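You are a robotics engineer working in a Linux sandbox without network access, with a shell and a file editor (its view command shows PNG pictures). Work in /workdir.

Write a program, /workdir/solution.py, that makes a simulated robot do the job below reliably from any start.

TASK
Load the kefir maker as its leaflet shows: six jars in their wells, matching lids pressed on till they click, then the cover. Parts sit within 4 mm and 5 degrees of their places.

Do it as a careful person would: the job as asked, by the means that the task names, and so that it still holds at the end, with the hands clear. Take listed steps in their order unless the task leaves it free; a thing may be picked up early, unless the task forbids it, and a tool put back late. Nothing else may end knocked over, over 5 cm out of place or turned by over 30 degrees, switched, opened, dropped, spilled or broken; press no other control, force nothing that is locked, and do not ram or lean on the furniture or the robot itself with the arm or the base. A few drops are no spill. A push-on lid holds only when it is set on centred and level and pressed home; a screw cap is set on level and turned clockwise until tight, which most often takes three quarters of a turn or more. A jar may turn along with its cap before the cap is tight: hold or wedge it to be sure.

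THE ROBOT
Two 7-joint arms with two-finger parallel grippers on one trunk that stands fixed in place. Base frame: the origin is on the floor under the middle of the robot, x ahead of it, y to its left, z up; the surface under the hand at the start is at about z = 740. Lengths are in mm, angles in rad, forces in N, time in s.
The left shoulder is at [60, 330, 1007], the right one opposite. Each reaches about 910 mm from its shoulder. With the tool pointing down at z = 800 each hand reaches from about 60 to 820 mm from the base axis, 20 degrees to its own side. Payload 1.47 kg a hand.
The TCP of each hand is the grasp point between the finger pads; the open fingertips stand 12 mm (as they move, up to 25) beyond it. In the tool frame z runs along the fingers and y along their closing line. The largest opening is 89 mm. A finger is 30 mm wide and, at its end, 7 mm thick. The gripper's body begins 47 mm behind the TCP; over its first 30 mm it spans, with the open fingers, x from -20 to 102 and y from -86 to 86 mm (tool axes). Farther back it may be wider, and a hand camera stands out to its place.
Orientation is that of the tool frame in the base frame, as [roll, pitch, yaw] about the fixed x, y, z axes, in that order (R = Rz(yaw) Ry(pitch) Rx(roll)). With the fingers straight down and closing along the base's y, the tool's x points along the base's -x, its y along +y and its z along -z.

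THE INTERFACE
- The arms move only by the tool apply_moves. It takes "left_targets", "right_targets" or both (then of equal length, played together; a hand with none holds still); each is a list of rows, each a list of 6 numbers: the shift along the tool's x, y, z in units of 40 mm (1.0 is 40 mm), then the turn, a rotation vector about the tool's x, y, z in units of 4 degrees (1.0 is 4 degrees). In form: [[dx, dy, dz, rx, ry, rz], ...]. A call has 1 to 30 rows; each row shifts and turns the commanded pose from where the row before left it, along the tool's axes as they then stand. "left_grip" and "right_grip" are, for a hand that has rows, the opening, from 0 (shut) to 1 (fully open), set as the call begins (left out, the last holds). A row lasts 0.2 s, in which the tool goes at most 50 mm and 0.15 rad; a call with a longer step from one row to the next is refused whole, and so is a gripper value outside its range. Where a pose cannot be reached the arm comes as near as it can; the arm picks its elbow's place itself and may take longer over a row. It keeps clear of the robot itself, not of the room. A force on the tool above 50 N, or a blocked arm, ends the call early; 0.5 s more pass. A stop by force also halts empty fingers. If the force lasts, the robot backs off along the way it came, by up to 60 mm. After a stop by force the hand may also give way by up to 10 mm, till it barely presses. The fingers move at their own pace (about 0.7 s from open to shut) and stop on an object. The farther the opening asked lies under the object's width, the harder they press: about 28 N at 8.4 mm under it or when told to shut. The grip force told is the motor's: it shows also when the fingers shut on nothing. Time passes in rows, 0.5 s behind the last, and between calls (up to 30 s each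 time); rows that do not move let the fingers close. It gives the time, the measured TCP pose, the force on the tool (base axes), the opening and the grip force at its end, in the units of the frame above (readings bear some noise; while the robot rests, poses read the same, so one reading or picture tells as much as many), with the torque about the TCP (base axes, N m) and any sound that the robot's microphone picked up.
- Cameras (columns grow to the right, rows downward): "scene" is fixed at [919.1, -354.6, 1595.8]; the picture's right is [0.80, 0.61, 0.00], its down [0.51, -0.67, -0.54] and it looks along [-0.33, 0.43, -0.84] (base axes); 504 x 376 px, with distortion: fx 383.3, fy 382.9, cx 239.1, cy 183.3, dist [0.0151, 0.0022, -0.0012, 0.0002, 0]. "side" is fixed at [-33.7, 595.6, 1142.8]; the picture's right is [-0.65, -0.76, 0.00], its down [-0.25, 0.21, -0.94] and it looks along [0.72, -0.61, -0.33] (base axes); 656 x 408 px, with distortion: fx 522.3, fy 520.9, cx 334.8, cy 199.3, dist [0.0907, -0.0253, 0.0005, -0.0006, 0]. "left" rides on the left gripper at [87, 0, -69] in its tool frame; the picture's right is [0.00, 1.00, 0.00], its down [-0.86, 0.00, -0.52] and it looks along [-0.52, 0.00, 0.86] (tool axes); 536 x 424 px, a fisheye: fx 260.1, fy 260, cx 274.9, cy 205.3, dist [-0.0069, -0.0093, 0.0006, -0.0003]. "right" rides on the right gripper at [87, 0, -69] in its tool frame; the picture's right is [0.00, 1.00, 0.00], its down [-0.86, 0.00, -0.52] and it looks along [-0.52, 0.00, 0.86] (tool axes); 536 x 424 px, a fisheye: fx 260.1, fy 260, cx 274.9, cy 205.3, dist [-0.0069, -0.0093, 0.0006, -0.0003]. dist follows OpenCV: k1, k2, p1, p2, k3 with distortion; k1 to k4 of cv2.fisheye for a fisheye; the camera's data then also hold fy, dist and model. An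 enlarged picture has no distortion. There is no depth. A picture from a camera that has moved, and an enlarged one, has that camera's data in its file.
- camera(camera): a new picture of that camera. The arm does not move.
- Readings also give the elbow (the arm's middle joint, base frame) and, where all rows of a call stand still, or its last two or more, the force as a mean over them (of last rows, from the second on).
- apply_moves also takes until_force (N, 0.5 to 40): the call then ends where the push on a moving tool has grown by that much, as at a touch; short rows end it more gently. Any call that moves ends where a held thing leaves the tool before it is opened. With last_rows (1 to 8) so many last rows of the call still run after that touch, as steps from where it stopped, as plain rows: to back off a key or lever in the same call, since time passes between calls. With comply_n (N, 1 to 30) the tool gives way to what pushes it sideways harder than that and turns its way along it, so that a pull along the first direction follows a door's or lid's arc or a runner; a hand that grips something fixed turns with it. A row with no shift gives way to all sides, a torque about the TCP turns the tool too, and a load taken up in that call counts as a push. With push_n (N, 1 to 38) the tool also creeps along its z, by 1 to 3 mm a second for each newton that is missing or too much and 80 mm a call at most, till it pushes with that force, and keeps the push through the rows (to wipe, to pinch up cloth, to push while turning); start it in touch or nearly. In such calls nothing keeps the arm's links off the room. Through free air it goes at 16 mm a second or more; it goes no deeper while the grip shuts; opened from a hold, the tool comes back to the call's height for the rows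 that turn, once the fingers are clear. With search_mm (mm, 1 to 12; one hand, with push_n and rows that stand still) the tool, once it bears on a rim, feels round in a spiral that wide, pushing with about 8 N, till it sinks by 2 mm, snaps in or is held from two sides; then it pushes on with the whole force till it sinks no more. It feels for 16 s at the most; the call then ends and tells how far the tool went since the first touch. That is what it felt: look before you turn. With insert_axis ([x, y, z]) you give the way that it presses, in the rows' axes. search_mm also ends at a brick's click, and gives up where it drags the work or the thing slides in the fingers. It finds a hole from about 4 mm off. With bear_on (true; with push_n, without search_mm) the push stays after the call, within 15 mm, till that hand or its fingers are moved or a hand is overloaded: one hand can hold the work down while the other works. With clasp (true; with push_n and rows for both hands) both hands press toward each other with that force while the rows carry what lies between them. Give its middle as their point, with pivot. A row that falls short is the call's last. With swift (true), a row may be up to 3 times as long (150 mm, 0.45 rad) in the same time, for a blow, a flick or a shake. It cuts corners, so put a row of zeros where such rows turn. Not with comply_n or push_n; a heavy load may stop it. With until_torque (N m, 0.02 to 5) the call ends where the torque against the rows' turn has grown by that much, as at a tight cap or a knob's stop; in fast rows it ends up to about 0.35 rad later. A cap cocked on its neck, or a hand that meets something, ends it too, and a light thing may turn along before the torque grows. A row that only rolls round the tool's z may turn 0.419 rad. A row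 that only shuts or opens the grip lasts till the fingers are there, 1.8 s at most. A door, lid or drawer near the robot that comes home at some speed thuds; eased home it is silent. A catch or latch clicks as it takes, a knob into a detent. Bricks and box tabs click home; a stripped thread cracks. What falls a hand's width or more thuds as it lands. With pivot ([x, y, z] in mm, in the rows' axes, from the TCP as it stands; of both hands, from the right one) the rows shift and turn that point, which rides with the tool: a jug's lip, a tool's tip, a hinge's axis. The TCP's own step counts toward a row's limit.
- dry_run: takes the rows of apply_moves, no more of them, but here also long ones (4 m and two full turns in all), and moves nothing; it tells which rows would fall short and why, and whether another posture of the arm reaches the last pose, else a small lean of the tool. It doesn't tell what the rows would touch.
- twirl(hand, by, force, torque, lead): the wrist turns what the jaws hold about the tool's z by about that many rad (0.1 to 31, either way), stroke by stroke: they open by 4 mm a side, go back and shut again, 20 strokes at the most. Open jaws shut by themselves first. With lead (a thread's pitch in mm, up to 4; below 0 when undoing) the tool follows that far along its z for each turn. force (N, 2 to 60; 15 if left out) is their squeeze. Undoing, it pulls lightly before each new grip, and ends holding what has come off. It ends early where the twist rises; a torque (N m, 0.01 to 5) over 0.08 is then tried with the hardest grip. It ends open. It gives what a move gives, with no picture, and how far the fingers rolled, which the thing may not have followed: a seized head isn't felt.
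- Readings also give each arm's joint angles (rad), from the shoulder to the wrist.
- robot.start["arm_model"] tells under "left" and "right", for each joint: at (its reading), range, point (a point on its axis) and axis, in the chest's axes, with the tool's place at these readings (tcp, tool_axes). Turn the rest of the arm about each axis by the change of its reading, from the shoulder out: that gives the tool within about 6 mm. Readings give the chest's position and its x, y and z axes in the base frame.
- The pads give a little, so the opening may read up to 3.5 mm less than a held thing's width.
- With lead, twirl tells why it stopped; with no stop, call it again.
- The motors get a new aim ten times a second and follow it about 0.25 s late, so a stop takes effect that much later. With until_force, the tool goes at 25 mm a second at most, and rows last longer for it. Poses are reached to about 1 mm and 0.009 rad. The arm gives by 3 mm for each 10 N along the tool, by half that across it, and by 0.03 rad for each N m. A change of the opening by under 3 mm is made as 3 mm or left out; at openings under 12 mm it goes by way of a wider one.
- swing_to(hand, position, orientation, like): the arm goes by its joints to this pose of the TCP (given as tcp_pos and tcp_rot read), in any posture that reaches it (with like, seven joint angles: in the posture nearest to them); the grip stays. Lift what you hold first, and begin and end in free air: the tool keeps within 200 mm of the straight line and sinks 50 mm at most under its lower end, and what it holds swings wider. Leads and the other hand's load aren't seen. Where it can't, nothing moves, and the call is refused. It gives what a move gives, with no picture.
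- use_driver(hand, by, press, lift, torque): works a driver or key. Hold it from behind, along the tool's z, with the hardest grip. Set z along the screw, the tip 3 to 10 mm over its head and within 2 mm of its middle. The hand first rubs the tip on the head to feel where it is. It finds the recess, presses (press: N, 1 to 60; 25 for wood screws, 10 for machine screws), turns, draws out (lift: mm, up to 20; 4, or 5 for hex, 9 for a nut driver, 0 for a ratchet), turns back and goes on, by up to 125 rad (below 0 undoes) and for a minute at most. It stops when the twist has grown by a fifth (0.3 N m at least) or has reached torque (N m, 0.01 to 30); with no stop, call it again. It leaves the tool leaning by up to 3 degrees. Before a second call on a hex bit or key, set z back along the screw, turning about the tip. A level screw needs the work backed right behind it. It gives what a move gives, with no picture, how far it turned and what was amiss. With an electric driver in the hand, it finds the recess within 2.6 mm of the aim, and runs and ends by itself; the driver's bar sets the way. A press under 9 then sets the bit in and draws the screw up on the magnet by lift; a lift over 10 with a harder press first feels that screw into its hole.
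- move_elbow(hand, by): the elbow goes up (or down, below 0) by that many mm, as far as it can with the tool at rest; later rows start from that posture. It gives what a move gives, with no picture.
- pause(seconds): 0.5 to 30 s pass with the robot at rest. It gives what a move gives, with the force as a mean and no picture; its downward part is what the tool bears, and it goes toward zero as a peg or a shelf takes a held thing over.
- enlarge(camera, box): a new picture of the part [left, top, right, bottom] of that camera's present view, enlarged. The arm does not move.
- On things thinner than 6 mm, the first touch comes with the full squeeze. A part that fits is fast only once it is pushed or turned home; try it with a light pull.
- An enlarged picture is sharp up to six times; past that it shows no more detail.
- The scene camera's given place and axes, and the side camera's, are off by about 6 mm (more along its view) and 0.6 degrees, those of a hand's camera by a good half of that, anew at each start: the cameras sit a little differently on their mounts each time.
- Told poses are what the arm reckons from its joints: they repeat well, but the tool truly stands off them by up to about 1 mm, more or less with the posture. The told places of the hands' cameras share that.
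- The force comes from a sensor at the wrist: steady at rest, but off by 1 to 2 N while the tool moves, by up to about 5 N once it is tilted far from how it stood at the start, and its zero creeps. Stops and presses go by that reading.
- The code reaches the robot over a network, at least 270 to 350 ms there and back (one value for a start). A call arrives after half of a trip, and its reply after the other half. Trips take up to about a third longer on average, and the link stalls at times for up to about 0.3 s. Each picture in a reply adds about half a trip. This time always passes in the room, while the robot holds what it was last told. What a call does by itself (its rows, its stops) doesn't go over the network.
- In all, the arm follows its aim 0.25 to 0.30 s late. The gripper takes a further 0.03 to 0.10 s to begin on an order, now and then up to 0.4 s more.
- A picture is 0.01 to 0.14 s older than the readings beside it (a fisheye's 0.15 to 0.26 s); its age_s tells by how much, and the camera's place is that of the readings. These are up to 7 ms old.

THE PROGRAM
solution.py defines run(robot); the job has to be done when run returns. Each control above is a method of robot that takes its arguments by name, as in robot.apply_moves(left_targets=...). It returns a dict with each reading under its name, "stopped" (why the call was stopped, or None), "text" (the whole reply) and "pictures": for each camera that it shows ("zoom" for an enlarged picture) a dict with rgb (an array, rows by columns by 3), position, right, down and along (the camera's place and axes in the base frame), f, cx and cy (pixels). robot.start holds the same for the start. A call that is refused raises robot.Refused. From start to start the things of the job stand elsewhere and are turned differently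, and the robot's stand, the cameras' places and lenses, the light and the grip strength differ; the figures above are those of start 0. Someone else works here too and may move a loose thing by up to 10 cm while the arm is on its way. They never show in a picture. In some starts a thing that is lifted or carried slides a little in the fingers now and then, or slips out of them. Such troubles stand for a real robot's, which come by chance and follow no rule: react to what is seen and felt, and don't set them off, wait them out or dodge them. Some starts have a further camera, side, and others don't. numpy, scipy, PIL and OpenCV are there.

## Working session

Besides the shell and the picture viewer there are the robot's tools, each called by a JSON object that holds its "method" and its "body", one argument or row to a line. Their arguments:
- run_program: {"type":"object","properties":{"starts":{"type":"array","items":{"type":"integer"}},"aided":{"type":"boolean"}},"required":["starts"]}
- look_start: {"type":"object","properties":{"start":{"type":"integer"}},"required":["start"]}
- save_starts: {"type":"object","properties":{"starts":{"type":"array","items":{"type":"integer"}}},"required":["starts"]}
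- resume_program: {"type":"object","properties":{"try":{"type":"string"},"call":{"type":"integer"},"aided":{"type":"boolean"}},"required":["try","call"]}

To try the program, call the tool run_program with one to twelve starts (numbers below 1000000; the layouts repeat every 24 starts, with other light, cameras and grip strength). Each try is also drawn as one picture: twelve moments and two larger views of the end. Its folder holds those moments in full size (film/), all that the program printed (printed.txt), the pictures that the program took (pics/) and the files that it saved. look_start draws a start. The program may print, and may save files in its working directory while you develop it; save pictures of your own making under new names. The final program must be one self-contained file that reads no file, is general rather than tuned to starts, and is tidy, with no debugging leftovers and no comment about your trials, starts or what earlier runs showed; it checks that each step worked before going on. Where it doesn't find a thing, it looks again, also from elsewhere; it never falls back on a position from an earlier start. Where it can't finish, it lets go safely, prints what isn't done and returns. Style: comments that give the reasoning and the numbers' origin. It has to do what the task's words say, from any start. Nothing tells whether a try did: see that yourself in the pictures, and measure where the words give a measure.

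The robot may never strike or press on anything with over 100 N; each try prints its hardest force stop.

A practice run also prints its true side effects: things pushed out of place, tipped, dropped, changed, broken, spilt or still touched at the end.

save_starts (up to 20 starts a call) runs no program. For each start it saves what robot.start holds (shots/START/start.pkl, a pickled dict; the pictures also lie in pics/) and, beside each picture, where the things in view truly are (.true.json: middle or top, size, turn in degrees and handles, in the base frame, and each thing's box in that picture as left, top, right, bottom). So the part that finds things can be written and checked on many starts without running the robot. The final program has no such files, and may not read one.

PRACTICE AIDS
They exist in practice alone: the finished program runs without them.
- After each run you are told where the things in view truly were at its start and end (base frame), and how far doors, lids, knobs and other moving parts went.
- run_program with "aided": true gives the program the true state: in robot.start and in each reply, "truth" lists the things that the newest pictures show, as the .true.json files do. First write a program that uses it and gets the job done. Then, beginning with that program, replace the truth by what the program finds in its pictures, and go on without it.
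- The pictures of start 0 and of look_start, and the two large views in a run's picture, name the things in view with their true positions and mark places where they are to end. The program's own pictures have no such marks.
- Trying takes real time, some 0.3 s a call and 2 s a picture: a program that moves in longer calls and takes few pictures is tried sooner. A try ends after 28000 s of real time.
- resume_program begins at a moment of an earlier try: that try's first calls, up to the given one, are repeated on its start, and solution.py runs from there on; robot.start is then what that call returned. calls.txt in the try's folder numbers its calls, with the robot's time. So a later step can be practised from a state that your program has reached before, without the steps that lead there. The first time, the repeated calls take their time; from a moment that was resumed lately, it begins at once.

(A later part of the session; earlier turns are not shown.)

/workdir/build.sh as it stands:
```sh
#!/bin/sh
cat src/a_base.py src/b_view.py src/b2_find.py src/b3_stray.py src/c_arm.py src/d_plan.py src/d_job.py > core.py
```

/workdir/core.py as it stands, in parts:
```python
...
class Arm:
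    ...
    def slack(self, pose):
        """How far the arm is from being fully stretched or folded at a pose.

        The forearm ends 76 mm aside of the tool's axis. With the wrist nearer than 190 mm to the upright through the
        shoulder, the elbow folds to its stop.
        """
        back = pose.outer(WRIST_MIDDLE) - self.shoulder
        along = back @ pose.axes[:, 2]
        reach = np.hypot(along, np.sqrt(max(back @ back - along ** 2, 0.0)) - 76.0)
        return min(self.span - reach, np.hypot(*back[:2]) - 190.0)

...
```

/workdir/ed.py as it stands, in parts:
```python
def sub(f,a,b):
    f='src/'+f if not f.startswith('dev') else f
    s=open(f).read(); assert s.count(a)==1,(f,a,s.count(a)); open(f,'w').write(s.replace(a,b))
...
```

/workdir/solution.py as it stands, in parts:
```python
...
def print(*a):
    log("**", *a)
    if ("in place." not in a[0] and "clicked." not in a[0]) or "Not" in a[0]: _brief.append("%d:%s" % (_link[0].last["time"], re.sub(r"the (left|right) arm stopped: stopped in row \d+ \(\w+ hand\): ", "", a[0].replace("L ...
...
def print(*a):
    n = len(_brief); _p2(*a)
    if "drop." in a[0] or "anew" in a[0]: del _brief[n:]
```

```bash
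cd /workdir && cat src/b_view.py src/b2_find.py
```

```text
# ----------------------------------------------------------------------------------------------------- gripper

MAX_OPENING = 89.0
PRESS_OPENING = 16.0    # both fingertips then fit on a lid
PAD_HALF_WIDTH = 15.0


def tip_length(opening):
    """How far the fingertips stand beyond the TCP: they swing on 55 mm links, from 12 mm (open) to 25 mm."""
    return np.sqrt(55.0 ** 2 - ((opening - 20.0) / 2) ** 2) - 30.1


def finger_points(opening, side, sections):
    """Points on a finger's skin in the tool frame; a section is a distance from its tip and its thickness there."""
    return np.array([(x, side * (opening / 2 + y), tip_length(opening) - back) for back, thick in sections
                     for y in (0, thick) for x in np.linspace(-PAD_HALF_WIDTH, PAD_HALF_WIDTH, 5)])


# From the robot's description and its pictures: the pad with its backing, then the links that flare outward.
PAD = [(0, 7), (5, 7), (10, 13), (20, 13), (32, 13), (45, 18)]
LINKS = [(45, 18), (53, 27), (61, 36), (77, 47), (95, 42)]
PALM = np.array([(x, y, -47.0) for x in (-22, 0, 22) for y in (-52, -26, 0, 26, 52)])
CAMERA_CASE = np.array([(x, y, z) for x in (72, 87, 102) for y in (-15, 0, 15) for z in (-47.0, -85.0)])
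WRIST_MIDDLE = np.array([0.0, 0.0, -247.0])
WRIST = np.vstack([RING[::2] * [half, 55.0, 0.0] + UP * z
                   for z, half in ((-80, 38), (-125, 60), (-170, 60), (-205, 70), (WRIST_MIDDLE[2], 120))])


@lru_cache
def gripper_points(opening):
    return np.vstack([finger_points(opening, side, PAD + LINKS) for side in (-1, 1)] + [PALM, CAMERA_CASE, WRIST])


# ---------------------------------------------------------------------------------------------------- pictures

def camera_frame(picture):
    axes = np.column_stack([picture["right"], picture["down"], picture["along"]])
    return Frame(picture["position"], Rotation.from_matrix(axes).as_matrix())


def sample(image, pixels):
    """The image's values at an array of (column, row) places."""
    places = np.asarray(pixels, np.float32).reshape(-1, pixels.shape[-2], 2)
    values = cv2.remap(image, places, None, cv2.INTER_LINEAR, borderMode=cv2.BORDER_CONSTANT)
    return values.reshape(pixels.shape[:-1] + image.shape[2:])


def likeness(shade, colour):
    """How much log colours are like a part's, from 0 to 1. Only their ratios count, which shadows leave alone.

    Measured (log R/G, log G/B): pink 0.27, -0.09 (jar) and 0.63, -0.27 (lid); yellow 0.08, 0.45 (jar) and 0.15, 0.9
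    (lid); green -0.8, 0.26; the table 0.24, 0.33. A camera's cast shifts them all by up to 0.08.
    """
    warm, gold = shade[..., 0] - shade[..., 1], shade[..., 1] - shade[..., 2]
    if colour == "pink":
        return ramp(warm - gold, 0.07, 0.2) * ramp(warm, 0.0, 0.1)
    if colour == "yellow":
        return ramp(gold - 1.4 * warm, 0.08, 0.22) * ramp(gold, 0.14, 0.24) * ramp(warm, -0.2, -0.1)
    if colour == "white":
        return ramp(-np.abs(warm), -0.22, -0.12) * ramp(-gold, -0.3, -0.18) * ramp(gold - warm, -0.18, -0.08)
    if colour == "green":
        return ramp(-warm, 0.15, 0.45)
    return np.ones_like(warm)


class View:
    """A hand camera's picture. Its pose is the tool's reading with the camera's mount, so that whatever is found
    in it lies in the same frame in which the tool is steered."""

    def __init__(self, picture, tool, mount, opening):
        self.lens, self.tool, self.mount = picture, tool, mount
        self.rgb = cv2.GaussianBlur(picture["rgb"].astype(np.float32), (0, 0), 0.7)
        self.shade = np.log(self.rgb + 5.0)
        self.clear = self.clear_of_gripper(opening)

    @property
    def camera(self):
        return self.tool @ self.mount

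    def pixel(self, points):
        """The fisheye's picture of points given in the camera's axes; the first pixel's middle is at 0.5."""
        lens = self.lens
        x, y, z = np.moveaxis(points, -1, 0)
        radius = np.hypot(x, y) + 1e-9
        angle = np.arctan2(radius, z)
        scale = angle * np.polyval([*lens["dist"][::-1], 1.0], angle ** 2) / radius
        return np.stack([lens["cx"] + lens["f"] * x * scale, lens["cy"] + lens["fy"] * y * scale], -1) - 0.5

    def project(self, points):
        return self.pixel(self.camera.inner(points))

    def clear_of_gripper(self, opening):
        """1 where the picture shows the room: within the lens's circle (1.03 rad) and off the gripper."""
        clear = np.zeros(self.rgb.shape[:2], np.uint8)
        cv2.circle(clear, (round(self.lens["cx"]), round(self.lens["cy"])), round(1.02 * self.lens["f"]), 1, -1)
        fingers = [self.pixel(self.mount.inner(finger_points(opening, side, sections)))
                   for side in (-1, 1) for sections in (PAD, LINKS[:-1])]
        palm = [(24.0, y, -47.0) for y in range(-90, 91, 10)] + [(0.0, y, -120.0) for y in (90, 0, -90)]
        for shape in [*(cv2.convexHull(f.astype(np.int32)) for f in fingers), self.pixel(self.mount.inner(palm))]:
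            cv2.fillPoly(clear, [shape.astype(np.int32)], 0)
        return cv2.erode(clear, np.ones((5, 5), np.uint8), borderValue=0).astype(np.float32)

    def without(self, parts):
        """The same view, blind where these parts stand in the way."""
        view = copy(self)
        view.clear = self.clear.copy()
        for part in parts:
            hull = cv2.convexHull(self.project(part.skin()).astype(np.int32))
            cv2.fillPoly(view.clear, [hull], 0)
            cv2.polylines(view.clear, [hull], True, 0, 7)
        return view

    def plan(self, points):
        """The log colours at a grid of points, and where the picture shows them."""
        pixels = self.project(points)
        return sample(self.shade, pixels), sample(self.clear, pixels)


def grid(centre, half, pitch, z):
    """A level grid of points round a place; its rows run along x and its columns along y."""
    x, y = (centre[i] + pitch * np.arange(-int(half[i] / pitch), int(half[i] / pitch) + 1) for i in (0, 1))
    return np.stack([*np.meshgrid(x, y, indexing="ij"), np.full((len(x), len(y)), z)], -1)


def colour_step(a, b):
    """How unlike two log colours are: in brightness, and twice over in hue, which shadows can't feign."""
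    step = a - b
    light = step @ np.full(3, 1 / 3, np.float32)
    hue = step - light[..., None]
    return np.sqrt(light ** 2 + 4.0 * np.einsum("...i,...i", hue, hue))


def disc_scores(view, points, radius, colours):
    """For each point of a level grid, how well the view shows a disc of each colour there, and how much of it is seen.

    A part's top is smooth inside, has a sharp edge all round and is of the part's colour throughout.
    """
    pitch = points[1, 0, 0] - points[0, 0, 0]
    shade, clear = view.plan(points)
    rows, columns = clear.shape
    gap = max(pitch, 1.3 * (view.camera.pos[2] - points[0, 0, 2]) / view.lens["f"])     # an edge's blur, in mm

    def at(image, offset):
        shift = np.float32([[1, 0, -offset[1] / pitch], [0, 1, -offset[0] / pitch]])
        return cv2.warpAffine(image, shift, (columns, rows))

    edge, seen = np.zeros((2, rows, columns), np.float32)
    angles = np.arange(20) * np.pi / 10
    for way in map(heading, angles):
        core, inside, outside = (at(shade, way * (radius + k * gap)) for k in (-3, -1, 1))
        shown = at(clear, way * radius)
        edge += shown * ramp(colour_step(inside, outside) - colour_step(core, inside), 0.02, 0.2)
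        seen += shown
    edge /= np.maximum(seen, 1.0)
    disc = (np.linalg.norm(grid((0, 0), (radius, radius), pitch, 0.0), axis=-1) < radius - gap).astype(np.float32)
    area = cv2.filter2D(clear, -1, disc) + 1.0
    fills = [cv2.filter2D(likeness(shade, colour) * clear, -1, disc) / area for colour in colours]
    return edge * ramp(np.array(fills), 0.25, 0.8), ramp(seen / len(angles), 0.35, 0.8)


def top_scores(views, points, radius, colours):
    """The views' mean score for discs. From one view a jar's top could pass for a lid farther off, but only the
    true height agrees in all of them."""
    total, weight = 0.0, 0.0
    for view in views:
        scores, seen = disc_scores(view, points, radius, colours)
        total, weight = total + scores * seen, weight + seen
    return total / np.maximum(weight, min(len(views), 2.0) * 0.75)


def best(scores):
    return np.unravel_index(np.argmax(scores), scores.shape)


# ---------------------------------------------------------------------------------------------------- outlines

class Outline:
    """The upper edge of an upright wall, in a body's frame. Where the wall faces the camera and is of the same
    colour as the top, its foot makes the edge in the picture."""

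    def __init__(self, xy, outward, top, foot):
        self.xy, self.outward = xy, outward
        self.along = np.column_stack([-outward[:, 1], outward[:, 0], np.zeros(len(xy))])    # inside on its left
        self.top, self.foot = np.broadcast_to(top, len(xy)), np.broadcast_to(foot, len(xy))

    @classmethod
    def ring(cls, radius, top, foot=None, centre=(0.0, 0.0), hole=False, count=48):
        outward = np.array([heading(a)[:2] for a in np.arange(count) * 2 * np.pi / count])
        return cls(centre + radius * outward, -outward if hole else outward, top, top if foot is None else foot)

    @classmethod
    def box(cls, half, corner, top, foot, pitch=5.0):
        inner = half - corner
        xy, outward = [], []
        for axis in (0, 1):
            for along in np.linspace(-inner[axis], inner[axis], int(2 * inner[axis] / pitch)):
                for side in (-1, 1):
                    xy.append(np.roll([along, side * half[1 - axis]], axis))
                    outward.append(np.roll([0.0, side], axis))
        for way in (heading(a)[:2] for a in (np.arange(16) + 0.5) * np.pi / 8):
            xy.append(np.sign(way) * inner + corner * way)
            outward.append(way)
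        return cls(np.array(xy), np.array(outward), top, foot)

    def __add__(self, other):
        return Outline(*(np.concatenate([getattr(self, name), getattr(other, name)])
                         for name in ("xy", "outward", "top", "foot")))

    def seen_from(self, eye):
        facing = np.sum((eye[:2] - self.xy) * self.outward, axis=1) > 0
        return np.column_stack([self.xy, np.where(facing, self.foot, self.top)])


def find_edges(view, pixels, normals, reach, tinted):
    """How many pixels along its normal the edge lies from each place, and how far that can be trusted (0 to 1).

    The edge of a tinted (green) thing is where red rises outward; that of a top is any step in colour.
    """
    offsets = np.arange(-np.ceil(reach.max()) - 1.5, np.ceil(reach.max()) + 1.6, 0.5)
    lines = pixels[:, None] + offsets[:, None] * normals[:, None]
    beside = normals[:, None, ::-1] * [1, -1]
    rgb = np.mean([sample(view.rgb, lines + k * beside) for k in (-1, 0, 1)], axis=0)
    near = np.abs(offsets) <= reach[:, None] + 1.0
    level = np.sum(rgb * near[..., None], axis=1, keepdims=True) / near.sum(axis=1)[:, None, None] + 5.0
    before, after = rgb[:, :-2] / level, rgb[:, 2:] / level
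    steps = (after - before)[..., 0] if tinted else colour_step(after, before)
    peaks = (steps[:, 1:-1] >= steps[:, :-2]) & (steps[:, 1:-1] > steps[:, 2:]) & near[:, 2:-2]
    worth = np.sqrt(np.maximum(steps[:, 1:-1], 0)) * np.exp(-0.7 * (offsets[2:-2] / reach[:, None]) ** 2) * peaks
    pick, each = np.argmax(worth, axis=1), np.arange(len(pixels))
    low, peak, high = (steps[each, pick + k] for k in (0, 1, 2))
    found = offsets[2 + pick] + 0.25 * (low - high) / np.minimum(low - 2 * peak + high, -1e-6)
    return found, ramp(peak, 0.02, 0.08) * peaks[each, pick]


class Fit:
    """Lays an outline on the edges that pictures show.

    place(view, step) gives the body's frame in the camera's axes, for a step in the free parameters; spread is how
    far each is expected to stray. The search narrows through the reaches (mm). One more parameter takes up the
    outward shift that blur gives to all edges alike. Results: step, and share, the part of the outline in view
    that lies on an edge.
    """

    def __init__(self, views, outline, tinted, place, spread, reaches):
        spread = np.append(spread, 0.3)
        step = np.zeros(len(spread))
        self.share, self.count = 0.0, 0
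        for reach in reaches:
            marks = [self.mark(view, outline, tinted, place(view, step[:-1]), reach) for view in views]
            marks = [(view, *mark) for view, mark in zip(views, marks) if mark]
            if not marks:
                break

            def misses(step):
                return np.concatenate([np.sum((view.pixel(place(view, step[:-1]).outer(points)) - edges) * normals, 1)
                                       for view, points, edges, normals, _, _ in marks]) + step[-1]

            trust, widths = (np.concatenate([mark[k] for mark in marks]) for k in (4, 5))
            miss = misses(step)
            slopes = np.column_stack([(misses(step + 0.01 * row) - miss) / 0.01 for row in np.diag(spread)])
            change = np.zeros(len(spread))
            for tolerance in (1.0, 0.5, 0.25, 0.2, 0.2):
                weight = trust / (1 + ((miss + slopes @ change) / np.maximum(tolerance * widths, 0.35)) ** 2)
                change = -np.linalg.solve(slopes.T * weight @ slopes + np.eye(len(spread)),
                                          slopes.T * weight @ miss + step / spread)
            step = step + change * spread
            self.count = len(trust)
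            self.share = float(np.mean(trust * (np.abs(miss + slopes @ change) < 1.0)))
        self.step = step[:-1]

    @staticmethod
    def mark(view, outline, tinted, body, reach):
        points = outline.seen_from(body.inverse().pos)
        pixels = view.pixel(body.outer(points))
        shown = sample(view.clear, pixels) > 0.99
        if shown.sum() < 8:
            return None
        points, pixels = points[shown], pixels[shown]
        along = unit(view.pixel(body.outer(points + outline.along[shown])) - pixels)
        normals = along[:, ::-1] * [-1, 1]
        widths = np.maximum(reach * view.lens["f"] / np.linalg.norm(body.outer(points), axis=1), 1.5)
        found, trust = find_edges(view, pixels, normals, widths, tinted)
        return points, pixels + found[:, None] * normals, normals, trust, widths


def fit_frame(views, outline, tinted, frame, freedom, reaches):
    """Fit a body's frame. Each row of freedom is one way it may stray (a shift and a turn), and by how much."""
    freedom = np.asarray(freedom, float)
    fit = Fit(views, outline, tinted, lambda view, step: view.camera.inverse() @ frame.nudged(step @ freedom),
              np.ones(len(freedom)), reaches)
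    return frame.nudged(fit.step @ freedom), fit


# ----------------------------------------------------------------------------------------------- finding things

WORK_MIDDLE, WORK_HALF = np.array([600.0, 0.0, TABLE]), (420.0, 520.0)     # all that the hands can reach
FOUND = 0.55        # a top that is there scores 0.6 to 1; one that a taller or lower thing feigns, up to 0.5

# The green ends at the deck's rounded upper edge, or at the foot of its wall where that is in view.
DECK_EDGE = Outline.box(DECK_HALF, DECK_CORNER, 53.0, 47.6)
WELL_EDGES = [Outline.ring(WELL_RADIUS + 0.5, 54.3, 47.5, xy, hole=True, count=24) for _, xy in WELLS]
# The clear cover's edge is a double line; the inner one would pass for a cover 7 mm lower, but for the knob.
COVER_EDGE = Outline.box(COVER_HALF, COVER_CORNER, COVER_ROOF_Z - 3.0, 0.0)
KNOB_EDGE = Outline.ring(COVER.top_radius, 81.0, 66.0, count=96)
EDGES = {JAR: Outline.ring(JAR.top_radius, JAR.top_z),
         LID: Outline.ring(LID.top_radius, LID.top_z) + Outline.ring(LID.top_radius + 0.2, LID.top_z, 0.3),
         COVER: COVER_EDGE + KNOB_EDGE}


def freedom(shift=0.0, rise=0.0, yaw=0.0, pitch=(0.0, 0.0, 0.0)):
    """The ways that a body may stray in a fit: along the table, up, about the upright and about a level axis."""
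    return np.vstack([np.diag([shift, shift, rise, 0.0, 0.0, yaw])[[0, 1, 2, 5]], [0.0, 0.0, 0.0, *pitch]])


def spot_maker(views):
    """The maker roughly, from its green deck with the six holes. Which side is which remains open."""
    points = grid(WORK_MIDDLE, WORK_HALF, 4.0, TABLE + DECK_Z)
    plans = [view.plan(points) for view in views]
    green = sum(likeness(shade, "green") * clear for shade, clear in plans)
    green /= np.maximum(sum(clear for _, clear in plans), 1.0)
    yaws, scores = np.radians(np.arange(0, 180, 3)), []
    for yaw in yaws:
        xy = (grid((0, 0), (160, 160), 4.0, 0.0) @ turn(yaw))[..., :2]
        outside = box_distance(xy, DECK_HALF, DECK_CORNER)
        on = (outside < 0) & np.all([np.linalg.norm(xy - well, axis=-1) > WELL_RADIUS for _, well in WELLS], axis=0)
        off = (outside < 16) & ~on
        pattern = (on / on.sum() - off / off.sum()).astype(np.float32)
        scores.append(cv2.filter2D(green, -1, pattern, borderType=cv2.BORDER_CONSTANT))
    which, row, column = best(np.array(scores))
    if scores[which][row, column] < 0.25:
        raise Trouble("the maker is not in sight")
    return Frame(points[row, column] - UP * DECK_Z, turn(yaws[which]))


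def fit_maker(views, maker, in_the_way, reach):
    """The maker exactly, by the edges of its deck and its empty wells; None if they aren't where expected."""
    views = [view.without(in_the_way) for view in views]
    frame, fit = fit_frame(views, sum(WELL_EDGES, DECK_EDGE), True, Frame([*maker.pos[:2], TABLE], maker.axes),
                           freedom(shift=reach, rise=0.5, yaw=reach / 100), [reach, reach / 2, 2.5, 1.5])
    return frame if fit.share > 0.6 and fit.count > 25 else None


def fit_mount(views, maker):
    """Where the camera truly sits on the hand: the mount that lays the deck right in all the views at once.

    The robot's description puts the told mount off by some 3 mm and 0.005 rad.
    """
    told = views[0].mount

    def place(view, step):
        return (view.tool @ told.nudged(step[3:])).inverse() @ maker.nudged([*step[:2], 0.0, 0.0, 0.0, step[2]])

    fit = Fit(views, sum(WELL_EDGES, DECK_EDGE), True, place, [10.0, 10.0, 0.1] + [3.0] * 3 + [0.005] * 3,
              [12.0, 8.0, 5.0, 3.0, 2.0, 1.5])
    if fit.share < 0.75:
        raise Trouble("the maker's pictures don't agree")
    return told.nudged(fit.step[3:])


def label_side(views, maker):
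    """-1 or 1 for the side of the maker's y axis that bears the label, or 0 if the views don't tell.

    The label covers the middle 150 mm of a long side, from 12 to 40 mm up. It has under half the red of the white
    body beside it (-0.7 or less in the log); on the plain side the two differ by shading alone.
    """
    votes = 0
    along = np.arange(-96.0, 97.0, 2.0)
    for side in (-1, 1):
        band = maker.outer([[(x, side * BODY_HALF[1], z) for x in along] for z in (18, 22, 26, 30, 34)])
        for view in views:
            if side * unit(view.camera.pos - band.mean(axis=(0, 1))) @ maker.axes[:, 1] < 0.35:
                continue
            shade, clear = view.plan(band)
            middle, ends = (shade[..., 0][(clear > 0.99) & part] for part in (abs(along) < 70, abs(along) > 80))
            if middle.size > 200 and ends.size > 30:
                darker = np.median(ends) - np.median(middle)
                votes += side if darker > 0.5 else -side if darker < 0.25 else 0
    return int(np.sign(votes))


def fit_part(views, part, ways, reaches):
    """A part's frame by the edge of its top, or the cover's by its outline. It turns about the middle of that."""
    edge, to_top = EDGES[part.kind], Frame(UP * part.kind.top_z)
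    edge = Outline(edge.xy, edge.outward, edge.top - part.kind.top_z, edge.foot - part.kind.top_z)
    top, fit = fit_frame(views, edge, part.kind is COVER, part.frame @ to_top, ways, reaches)
    return Part(part.kind, part.colour, top @ to_top.inverse()), fit


def spot_top(views, part, reach, colour):
    """The part moved to where its top shows best, near where it was; and that score."""
    points = grid(part.top, (reach + 40.0,) * 2, 1.0, part.top[2])
    scores = top_scores(views, points, part.kind.top_radius, [colour])[0]
    scores *= np.linalg.norm(points - part.top, axis=-1) <= reach
    return part.shifted(points[best(scores)] - part.top), scores.max()


def measure(views, part, reach, least=0.6):
    """An upright part anew, if it is still within reach of where it was; else None.

    It goes by edges alone, for colours pale in the gripper's shadow. In the open a top scores 0.75 or more and an
    upturned jar's bottom 0.45; between the fingers a top may score as little as 0.4, and the bare table 0.15.
    """
    if part.kind is COVER:
        part, fit = fit_part(views, part, freedom(shift=reach, yaw=0.05), [reach, 5.0, 3.0, 1.5])
        return part if fit.share > 0.5 else None
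    part, score = spot_top(views, part, reach, "any")
    return fit_part(views, part, freedom(shift=2.0), [1.5, 1.0, 0.7])[0] if score > least else None


def sits(views, goal):
    """Whether a part is seen in its seat: within the task's 4 mm and 5 degrees, with a margin."""
    seen = measure(views, goal, 6.0)
    return bool(seen) and apart(seen.top, goal.top) < 3.5 and abs(wrap(seen.frame.yaw - goal.frame.yaw)) < 0.06


def turn_cover(views, cover):
    """The cover, known by its knob so far, at the yaw at which its outline fits best; None if it fits at none."""
    fits = [fit_part(views, Part(COVER, cover.colour, Frame(cover.frame.pos, turn(yaw))),
                     freedom(shift=2.0, yaw=0.05), [8.0, 3.0]) for yaw in np.radians(np.arange(0, 180, 5))]
    return measure(views, max(fits, key=lambda entry: entry[1].share)[0], 6.0)


def find_parts(views, maker, wanted):
    """The parts that stand on the table. `wanted` counts them by kind and colour. The surest go first and keep
    the weaker from their place, where they would be the same thing taken for another height."""
    candidates = []
    for kind in {kind for kind, _ in wanted}:
        colours = [colour for other, colour in wanted if other is kind]
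        points = grid(WORK_MIDDLE, WORK_HALF, 2.0, TABLE + kind.top_z)
        beside = box_distance(maker.inner(points)[..., :2], BODY_HALF, BODY_CORNER) > 20.0
        for colour, scores in zip(colours, top_scores(views, points, kind.top_radius, colours) * beside):
            while scores.max() > FOUND:
                top = points[best(scores)]
                candidates.append((scores.max(), Part(kind, colour, Frame(top - UP * kind.top_z))))
                scores *= np.linalg.norm(points - top, axis=-1) > 40.0
    parts, missing = [], dict(wanted)
    for _, part in sorted(candidates, key=lambda entry: -entry[0]):
        if missing[part.kind, part.colour] and all(apart(part.top, other.top) > 45.0 for other in parts):
            part = turn_cover(views, part) if part.kind is COVER else part
            if part:
                parts.append(part)
                missing[part.kind, part.colour] -= 1
    return parts


def measure_held(view, part):
    """Where a held part is now, given where it was gripped; None if it is no longer well in the fingers.

    One picture tells little about depth. But a part that slides does so up or down, and hardly leans: so it is
    tried at several heights, and let stray little otherwise. (Along the closing line the camera's own error shows.)
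    """
    closing = view.tool.axes[:, 1]
    # Tilted pads may push the cover's round knob a little along them.
    play, reaches = (1.0, [6.0, 3.0, 1.5]) if part.kind is COVER else (0.3, [2.0, 1.2, 0.8, 0.5])
    ways = [[*way, 0.0, 0.0, 0.0] for way in (closing, play * np.cross(closing, UP), 2.0 * UP)]
    ways += [[0.0, 0.0, 0.0, *axis] for axis in (0.012 * closing, 0.03 * UP)]
    fits = [fit_part([view], part.shifted(UP * rise), ways, reaches) for rise in np.arange(-12.0, 9.1, 3.0)]
    held, fit = max(fits, key=lambda entry: entry[1].share - 0.01 * abs(entry[0].top[2] - part.top[2]))
    return held if fit.share > 0.4 else None


class Room:
    """The things that the job doesn't know, as columns on the table: wherever no view shows the bare table behind."""
    PITCH, STOREY, STOREYS = 4.0, 20.0, 7       # a hand works no lower than this beside anything but its own parts

    def __init__(self, views):
        heights = TABLE + self.STOREY * (np.arange(self.STOREYS) + 0.5)
        self.points = np.array([grid(WORK_MIDDLE, WORK_HALF, self.PITCH, z) for z in heights])
        filled = np.ones(self.points.shape[:-1], bool)
        for view in views:
            shade, clear = view.plan(grid(WORK_MIDDLE, (250.0, 300.0), 10.0, TABLE))
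            hue, usual = -np.diff(view.shade), np.median(-np.diff(shade[clear > 0.99]), axis=0)
            bare = (np.linalg.norm(hue - usual, axis=-1) < 0.17) * view.clear       # the table's grain keeps within it
            filled &= sample(cv2.erode(bare, np.ones((7, 7), np.uint8)), view.project(self.points)) < 0.5
        # The table top is convex; what is not bare beyond its edge is the floor.
        top = np.uint8(~filled[0])
        cv2.fillConvexPoly(top, cv2.convexHull(cv2.findNonZero(top)), 1)
        self.inland = self.distances(np.pad(top, 1))[1:-1, 1:-1]
        self.filled = np.logical_and.accumulate(filled) & (self.inland > 20.0)
        self.gaps = None

    def distances(self, free):
        return self.PITCH * cv2.distanceTransform(np.uint8(free), cv2.DIST_L2, 5)

    def leave_out(self, distances):
        """Take known things out, given how far points lie from each, with the rim that no view sees behind."""
        taken = self.filled[0].copy()
        for distance in distances:
            self.filled[:, taken] &= distance(self.points[:, taken]).min(axis=0) > 14.0
        self.gaps = np.array([self.distances(~storey) for storey in self.filled])

    def cells(self, points):
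        cells = np.round((points - self.points[0, 0, 0]) / [self.PITCH, self.PITCH, self.STOREY]).astype(int)
        return np.moveaxis(np.clip(cells, 0, np.roll(self.filled.shape, -1) - 1), -1, 0)

    def gap(self, points):
        """How far points lie beside the nearest column that reaches up to them."""
        row, column, storey = self.cells(points)
        return np.where(points[..., 2] < TABLE + self.STOREYS * self.STOREY, self.gaps[storey, row, column], np.inf)

    def margin(self, points):
        """How far points lie within the table's edge."""
        row, column, _ = self.cells(points)
        return self.inland[row, column]
```

```bash
cd /workdir && cat lg.sh; grep -n "fell short" runs/028_start36/printed.txt | head; cat dev_wrap.py | head -80; cat dev_slip.py 2>/dev/null | head -80; cat slip.sh
```

```text
#!/bin/sh
# lg.sh run from to
awk -v a=$2 -v b=$3 '$1>=a && $1<=b' runs/$1/log.txt | sed 's/stopped in row.*as much as was asked.*/TOUCH/; s/  */ /g; s/until_force/uf/' | cut -c1-${4:-220}
1: lid 0/None z6 | 1921:no white lid can be brought to its place. | 1960:no white lid can be brought to its place. | lid 0/None z6 | 2038:no white lid can be brought to its place. | lid 0/None z6 | 2114:no white lid can be brought to its place. | 2155:no white lid can be brought to its place. | 2202:no white lid can be brought to its place. | lid 0/None z4 | 2287:no white lid can be brought to its place. | 2327:no white lid can be brought to its place. | lid 0/None z6 | 2408:no white lid can be brought to its place. | 2480:right arm fell short by 291 mm. | 2519:no white lid can be brought to its place. | 2566:no white lid can be brought to its place. | 2583:Not in place: white lid, green cover | elbow 912


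# ======================================================================================= development only
import pickle, re, sys, traceback
np.set_printoptions(precision=1, suppress=True, linewidth=200)
_shots, _log, _link, _brief = [], open("log.txt", "w"), [], []
_print = print
def log(*a):
    _print("%6.1f" % (_link[0].last["time"] if _link else 0), *a, file=_log, flush=True)
def print(*a):
    log("**", *a)
    if ("in place." not in a[0] and "clicked." not in a[0]) or "Not" in a[0]: _brief.append("%d:%s" % (_link[0].last["time"], re.sub(r"the (left|right) arm stopped: stopped in row \d+ \(\w+ hand\): ", "", a[0].replace("Looking again, for ", "")).replace("the ", "")[:44]))
def _show(x):
    if isinstance(x, Part): return "%s%s%s" % (x, x.frame.pos, " lean %.1f" % np.degrees(x.frame.lean) if x.frame.lean > .01 else "")
    if isinstance(x, Pose): return "P%s/%.0f/%.0f" % (x.pos, np.degrees(x.spin), np.degrees(x.tilt))
    if isinstance(x, Frame): return "F%s/%.1f" % (x.pos, np.degrees(x.yaw))
    if isinstance(x, Plan): return "plan %.0f %s %s %s -> %s %s" % (x.cost, x.arm.name, _show(x.part), _show(x.grasp), _show(x.goal), _show(x.drop))
    if isinstance(x, (list, tuple)): return "[" + ", ".join(map(_show, x)) + "]"
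    if isinstance(x, (float, np.floating)): return "%.2f" % x
    if isinstance(x, (View, Job, Arm, Fit)): return "."
    return str(x)
def _trace(owner, name, args=True):
    f = owner[name] if isinstance(owner, dict) else getattr(owner, name)
    def g(*a, **k):
        r = f(*a, **k); log(name, _show([x for x in a if isinstance(x, (Part, Frame, float))]) if args else "", "=>", _show(r)); return r
    if isinstance(owner, dict): owner[name] = g
    else: setattr(owner, name, g)
for _n in ("measure", "measure_held", "fit_maker", "label_side", "find_parts", "spot_maker", "spot_strays", "measure_stray"): _trace(globals(), _n)
_trace(Job, "choose", False); _trace(Job, "sight")
_look = Arm.look
def _look2(self):
    r = self.link.ask("camera", camera=self.name); p = r["pictures"][self.name]
    tag = sys._getframe(1).f_code.co_name
    if tag == "look_from": tag = sys._getframe(2).f_code.co_name
    if tag == "<listcomp>": tag = sys._getframe(3).f_code.co_name
    _shots.append(dict(tag=tag, hand=self.name, picture=p, pos=self.tool.pos, axes=self.tool.axes, mpos=self.mount.pos, maxes=self.mount.axes, opening=self.read("opening"), truth=r.get("truth"), time=self.link.last["time"]))
    log("shot", len(_shots) - 1, tag)
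    return View(p, self.tool, self.mount, self.read("opening"))
Arm.look = _look2
_apply = Link.move
_low = [9999.0]
def _apply2(self, control, **k):
    if not _link: _link.append(self)
    r = _apply(self, control, **k); h = "left" if "left_targets" in k else "right"; l = self.last
    if control != "apply_moves": return r
    _low[0] = min(_low[0], l[h + "_elbow"][2])
    if l[h + "_elbow"][2] < 1080: log("LOW ELBOW", h, l[h + "_elbow"], l[h + "_tcp_pos"], np.degrees(l[h + "_joint angles"]))
    if r or l.get("heard") or len(k) > 1 and set(k) - {h + "_targets"} != {h + "_grip"} or k.get(h + "_grip") == 0:
        log("   ", h[0], {a: b for a, b in k.items() if "targets" not in a and a != "insert_axis"}, np.array(l[h + "_tcp_pos"]), "F", l[h + "_contact_force"], "op", l[h + "_opening"], l[h + "_grasp_force"], l.get("heard", ""), (r or "")[:200].replace("\n", " "))
    return r
Link.move = _apply2
_can = Arm.can_follow
def _can2(self, poses):
    r = _can(self, poses)
    if not r: log("cannot", self.name, _show(poses[-4:][0]), _show(poses[-1]))
    return r
Arm.can_follow = _can2
_insert = Job.insert
def _insert2(self, arm, pose, goal):
    log("insert", _show(pose)); _insert(self, arm, pose, goal); log("inserted", arm.tool.pos - pose.pos)
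Job.insert = _insert2
_run = run
def run(robot):
    try:
        _run(robot)
    except Exception:
        log(traceback.format_exc()); _brief.append("CRASH " + traceback.format_exc()[-300:])
    finally:
        pickle.dump(_shots, open("shots.pkl", "wb")); _print(" | ".join(_brief)[-700:], "| elbow %d" % _low[0])

# ---- forced drops during the carry
MAX_ATTEMPTS = 30
ODDS = dict(@ODDS@); LEFT = [@N@]
rng = np.random.default_rng()
_place = Job.place
def _place2(self, plan, seat, held):
    if LEFT[0] and rng.random() < ODDS.get(seat.kind.name, 0):
        LEFT[0] -= 1; arm = plan.arm
        frames = arm.steps([carried(plan.grasp, plan.part), sighting(plan.drop, plan.goal)], 30.0)
        k = int(rng.integers(4, len(frames) + 1))
        arm.play(frames[:k]); log("DROP", plan.part, k, len(frames), arm.tool.pos); _brief.append("DROP")
        arm.play((frames[k:] + frames[-1:] * 3)[:3], 89.0); arm.wake(); arm.grip(0.0)
        raise Trouble("drop")
    _place(self, plan, seat, held)
Job.place = _place2
_ms = measure_stray
def measure_stray(views, part):
    r = _ms(views, part); T = [t for s in _shots[-4:] for t in s["truth"] or [] if t["name"] != "kefir maker"]
    if T:
        t = min(T, key=lambda t: np.linalg.norm(np.array(t["centre"]) - (r or part).frame.outer(UP * part.kind.height / 2)))
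        log("   truth", t["name"], t["centre"], t["tilt"], "err", r and (r.frame.outer(UP * r.kind.height / 2) - t["centre"]))
        _brief.append("%s %s/%s z%d" % (part.kind.name, t["tilt"], r and round(np.degrees(r.frame.lean)), t["foot_top_z"][0] - 740))
    return r
_p2 = print
def print(*a):
    n = len(_brief); _p2(*a)
    if "drop." in a[0] or "anew" in a[0]: del _brief[n:]
#!/bin/sh
sh build.sh; (cat core.py dev_wrap.py; sed -e "s/@ODDS@/$1/; s/@N@/$2/" dev_slip.py) > solution.py
```

```bash
cd /workdir && sh lg.sh 028_start36 2405 2490 260
```

```text
2408.3 shot 271 fetch_stray
2408.3 measure_stray [white lid[ 504.3 -430.4 773. ] lean 87.0] => None
2408.3 truth corner post [510.0, -412.0, 797.0] 0 err None
2408.3 choose => None
2408.3 ** Looking again, for no white lid can be brought to its place.
2420.6 shot 272 take_stock
2424.2 shot 273 take_stock
2427.8 shot 274 take_stock
2440.1 shot 275 take_stock
2443.8 shot 276 take_stock
2447.4 shot 277 take_stock
2447.4 spot_maker [] => F[592. -60. 740.]/90.0
2447.4 fit_maker [F[591. -59. 740.]/-88.5, 10.00] => F[591.2 -59.2 740. ]/-88.5
2447.4 measure [cover[787.5 153.8 740. ], 6.00] => cover[787.5 153.8 740. ]
2447.4 find_parts [F[591.2 -59.2 740. ]/-88.5] => [cover[787.5 153.8 740. ]]
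2447.4 spot_strays [F[591.2 -59.2 740. ]/-88.5] => [white lid[ 230.4 -194.7 762.4] lean 119.8]
2471.3 shot 278 fetch_stray
2476.1 shot 279 fetch_stray
2479.3 LOW ELBOW right [13.9, -608.9, 915.1] [274.7, -199.4, 935.9] [ 72.9 -115.2 -46.6 180.9 -65.1 86.5 32.4]
2480.4 LOW ELBOW right [13.0, -608.0, 912.9] [272.5, -200.4, 937.0] [ 72.7 -115.7 -45.7 181. -64.1 86.9 32.2]
2480.4 ** Looking again, for the right arm fell short by 291 mm.
2481.4 LOW ELBOW right [13.0, -608.0, 912.9] [272.6, -200.4, 936.9] [ 72.7 -115.7 -45.7 180.9 -64.2 86.9 32.2]
2482.7 LOW ELBOW right [12.0, -607.7, 913.0] [272.6, -200.5, 936.4] [ 72.5 -115.7 -45.9 181. -64.3 86.9 32.1]
```

```bash
cd /workdir && cp -r src src_v6 && python3 - <<'E'
from ed import sub
sub('c_arm.py', """        shoulder, the elbow folds to its stop.""", """        shoulder, or behind it, the elbow folds to its stop.""")
sub('c_arm.py', """return min(self.span - reach, np.hypot(*back[:2]) - 190.0)""", """return min(self.span - reach, np.copysign(np.hypot(*back[:2]), back[0]) - 190.0)""")
E
sh build.sh; cp core.py solution.py; awk 'length>120' solution.py; python3 -c "import solution; print('ok')"; grep -n -i -E "open\(|pickle|truth|start [0-9]|trial|debug|TODO" solution.py; diff -r src src_v6
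```

```text
ok
diff -r src/c_arm.py src_v6/c_arm.py
124c124
<         shoulder, or behind it, the elbow folds to its stop.
---
>         shoulder, the elbow folds to its stop.
129c129
<         return min(self.span - reach, np.copysign(np.hypot(*back[:2]), back[0]) - 190.0)
---
>         return min(self.span - reach, np.hypot(*back[:2]) - 190.0)
```

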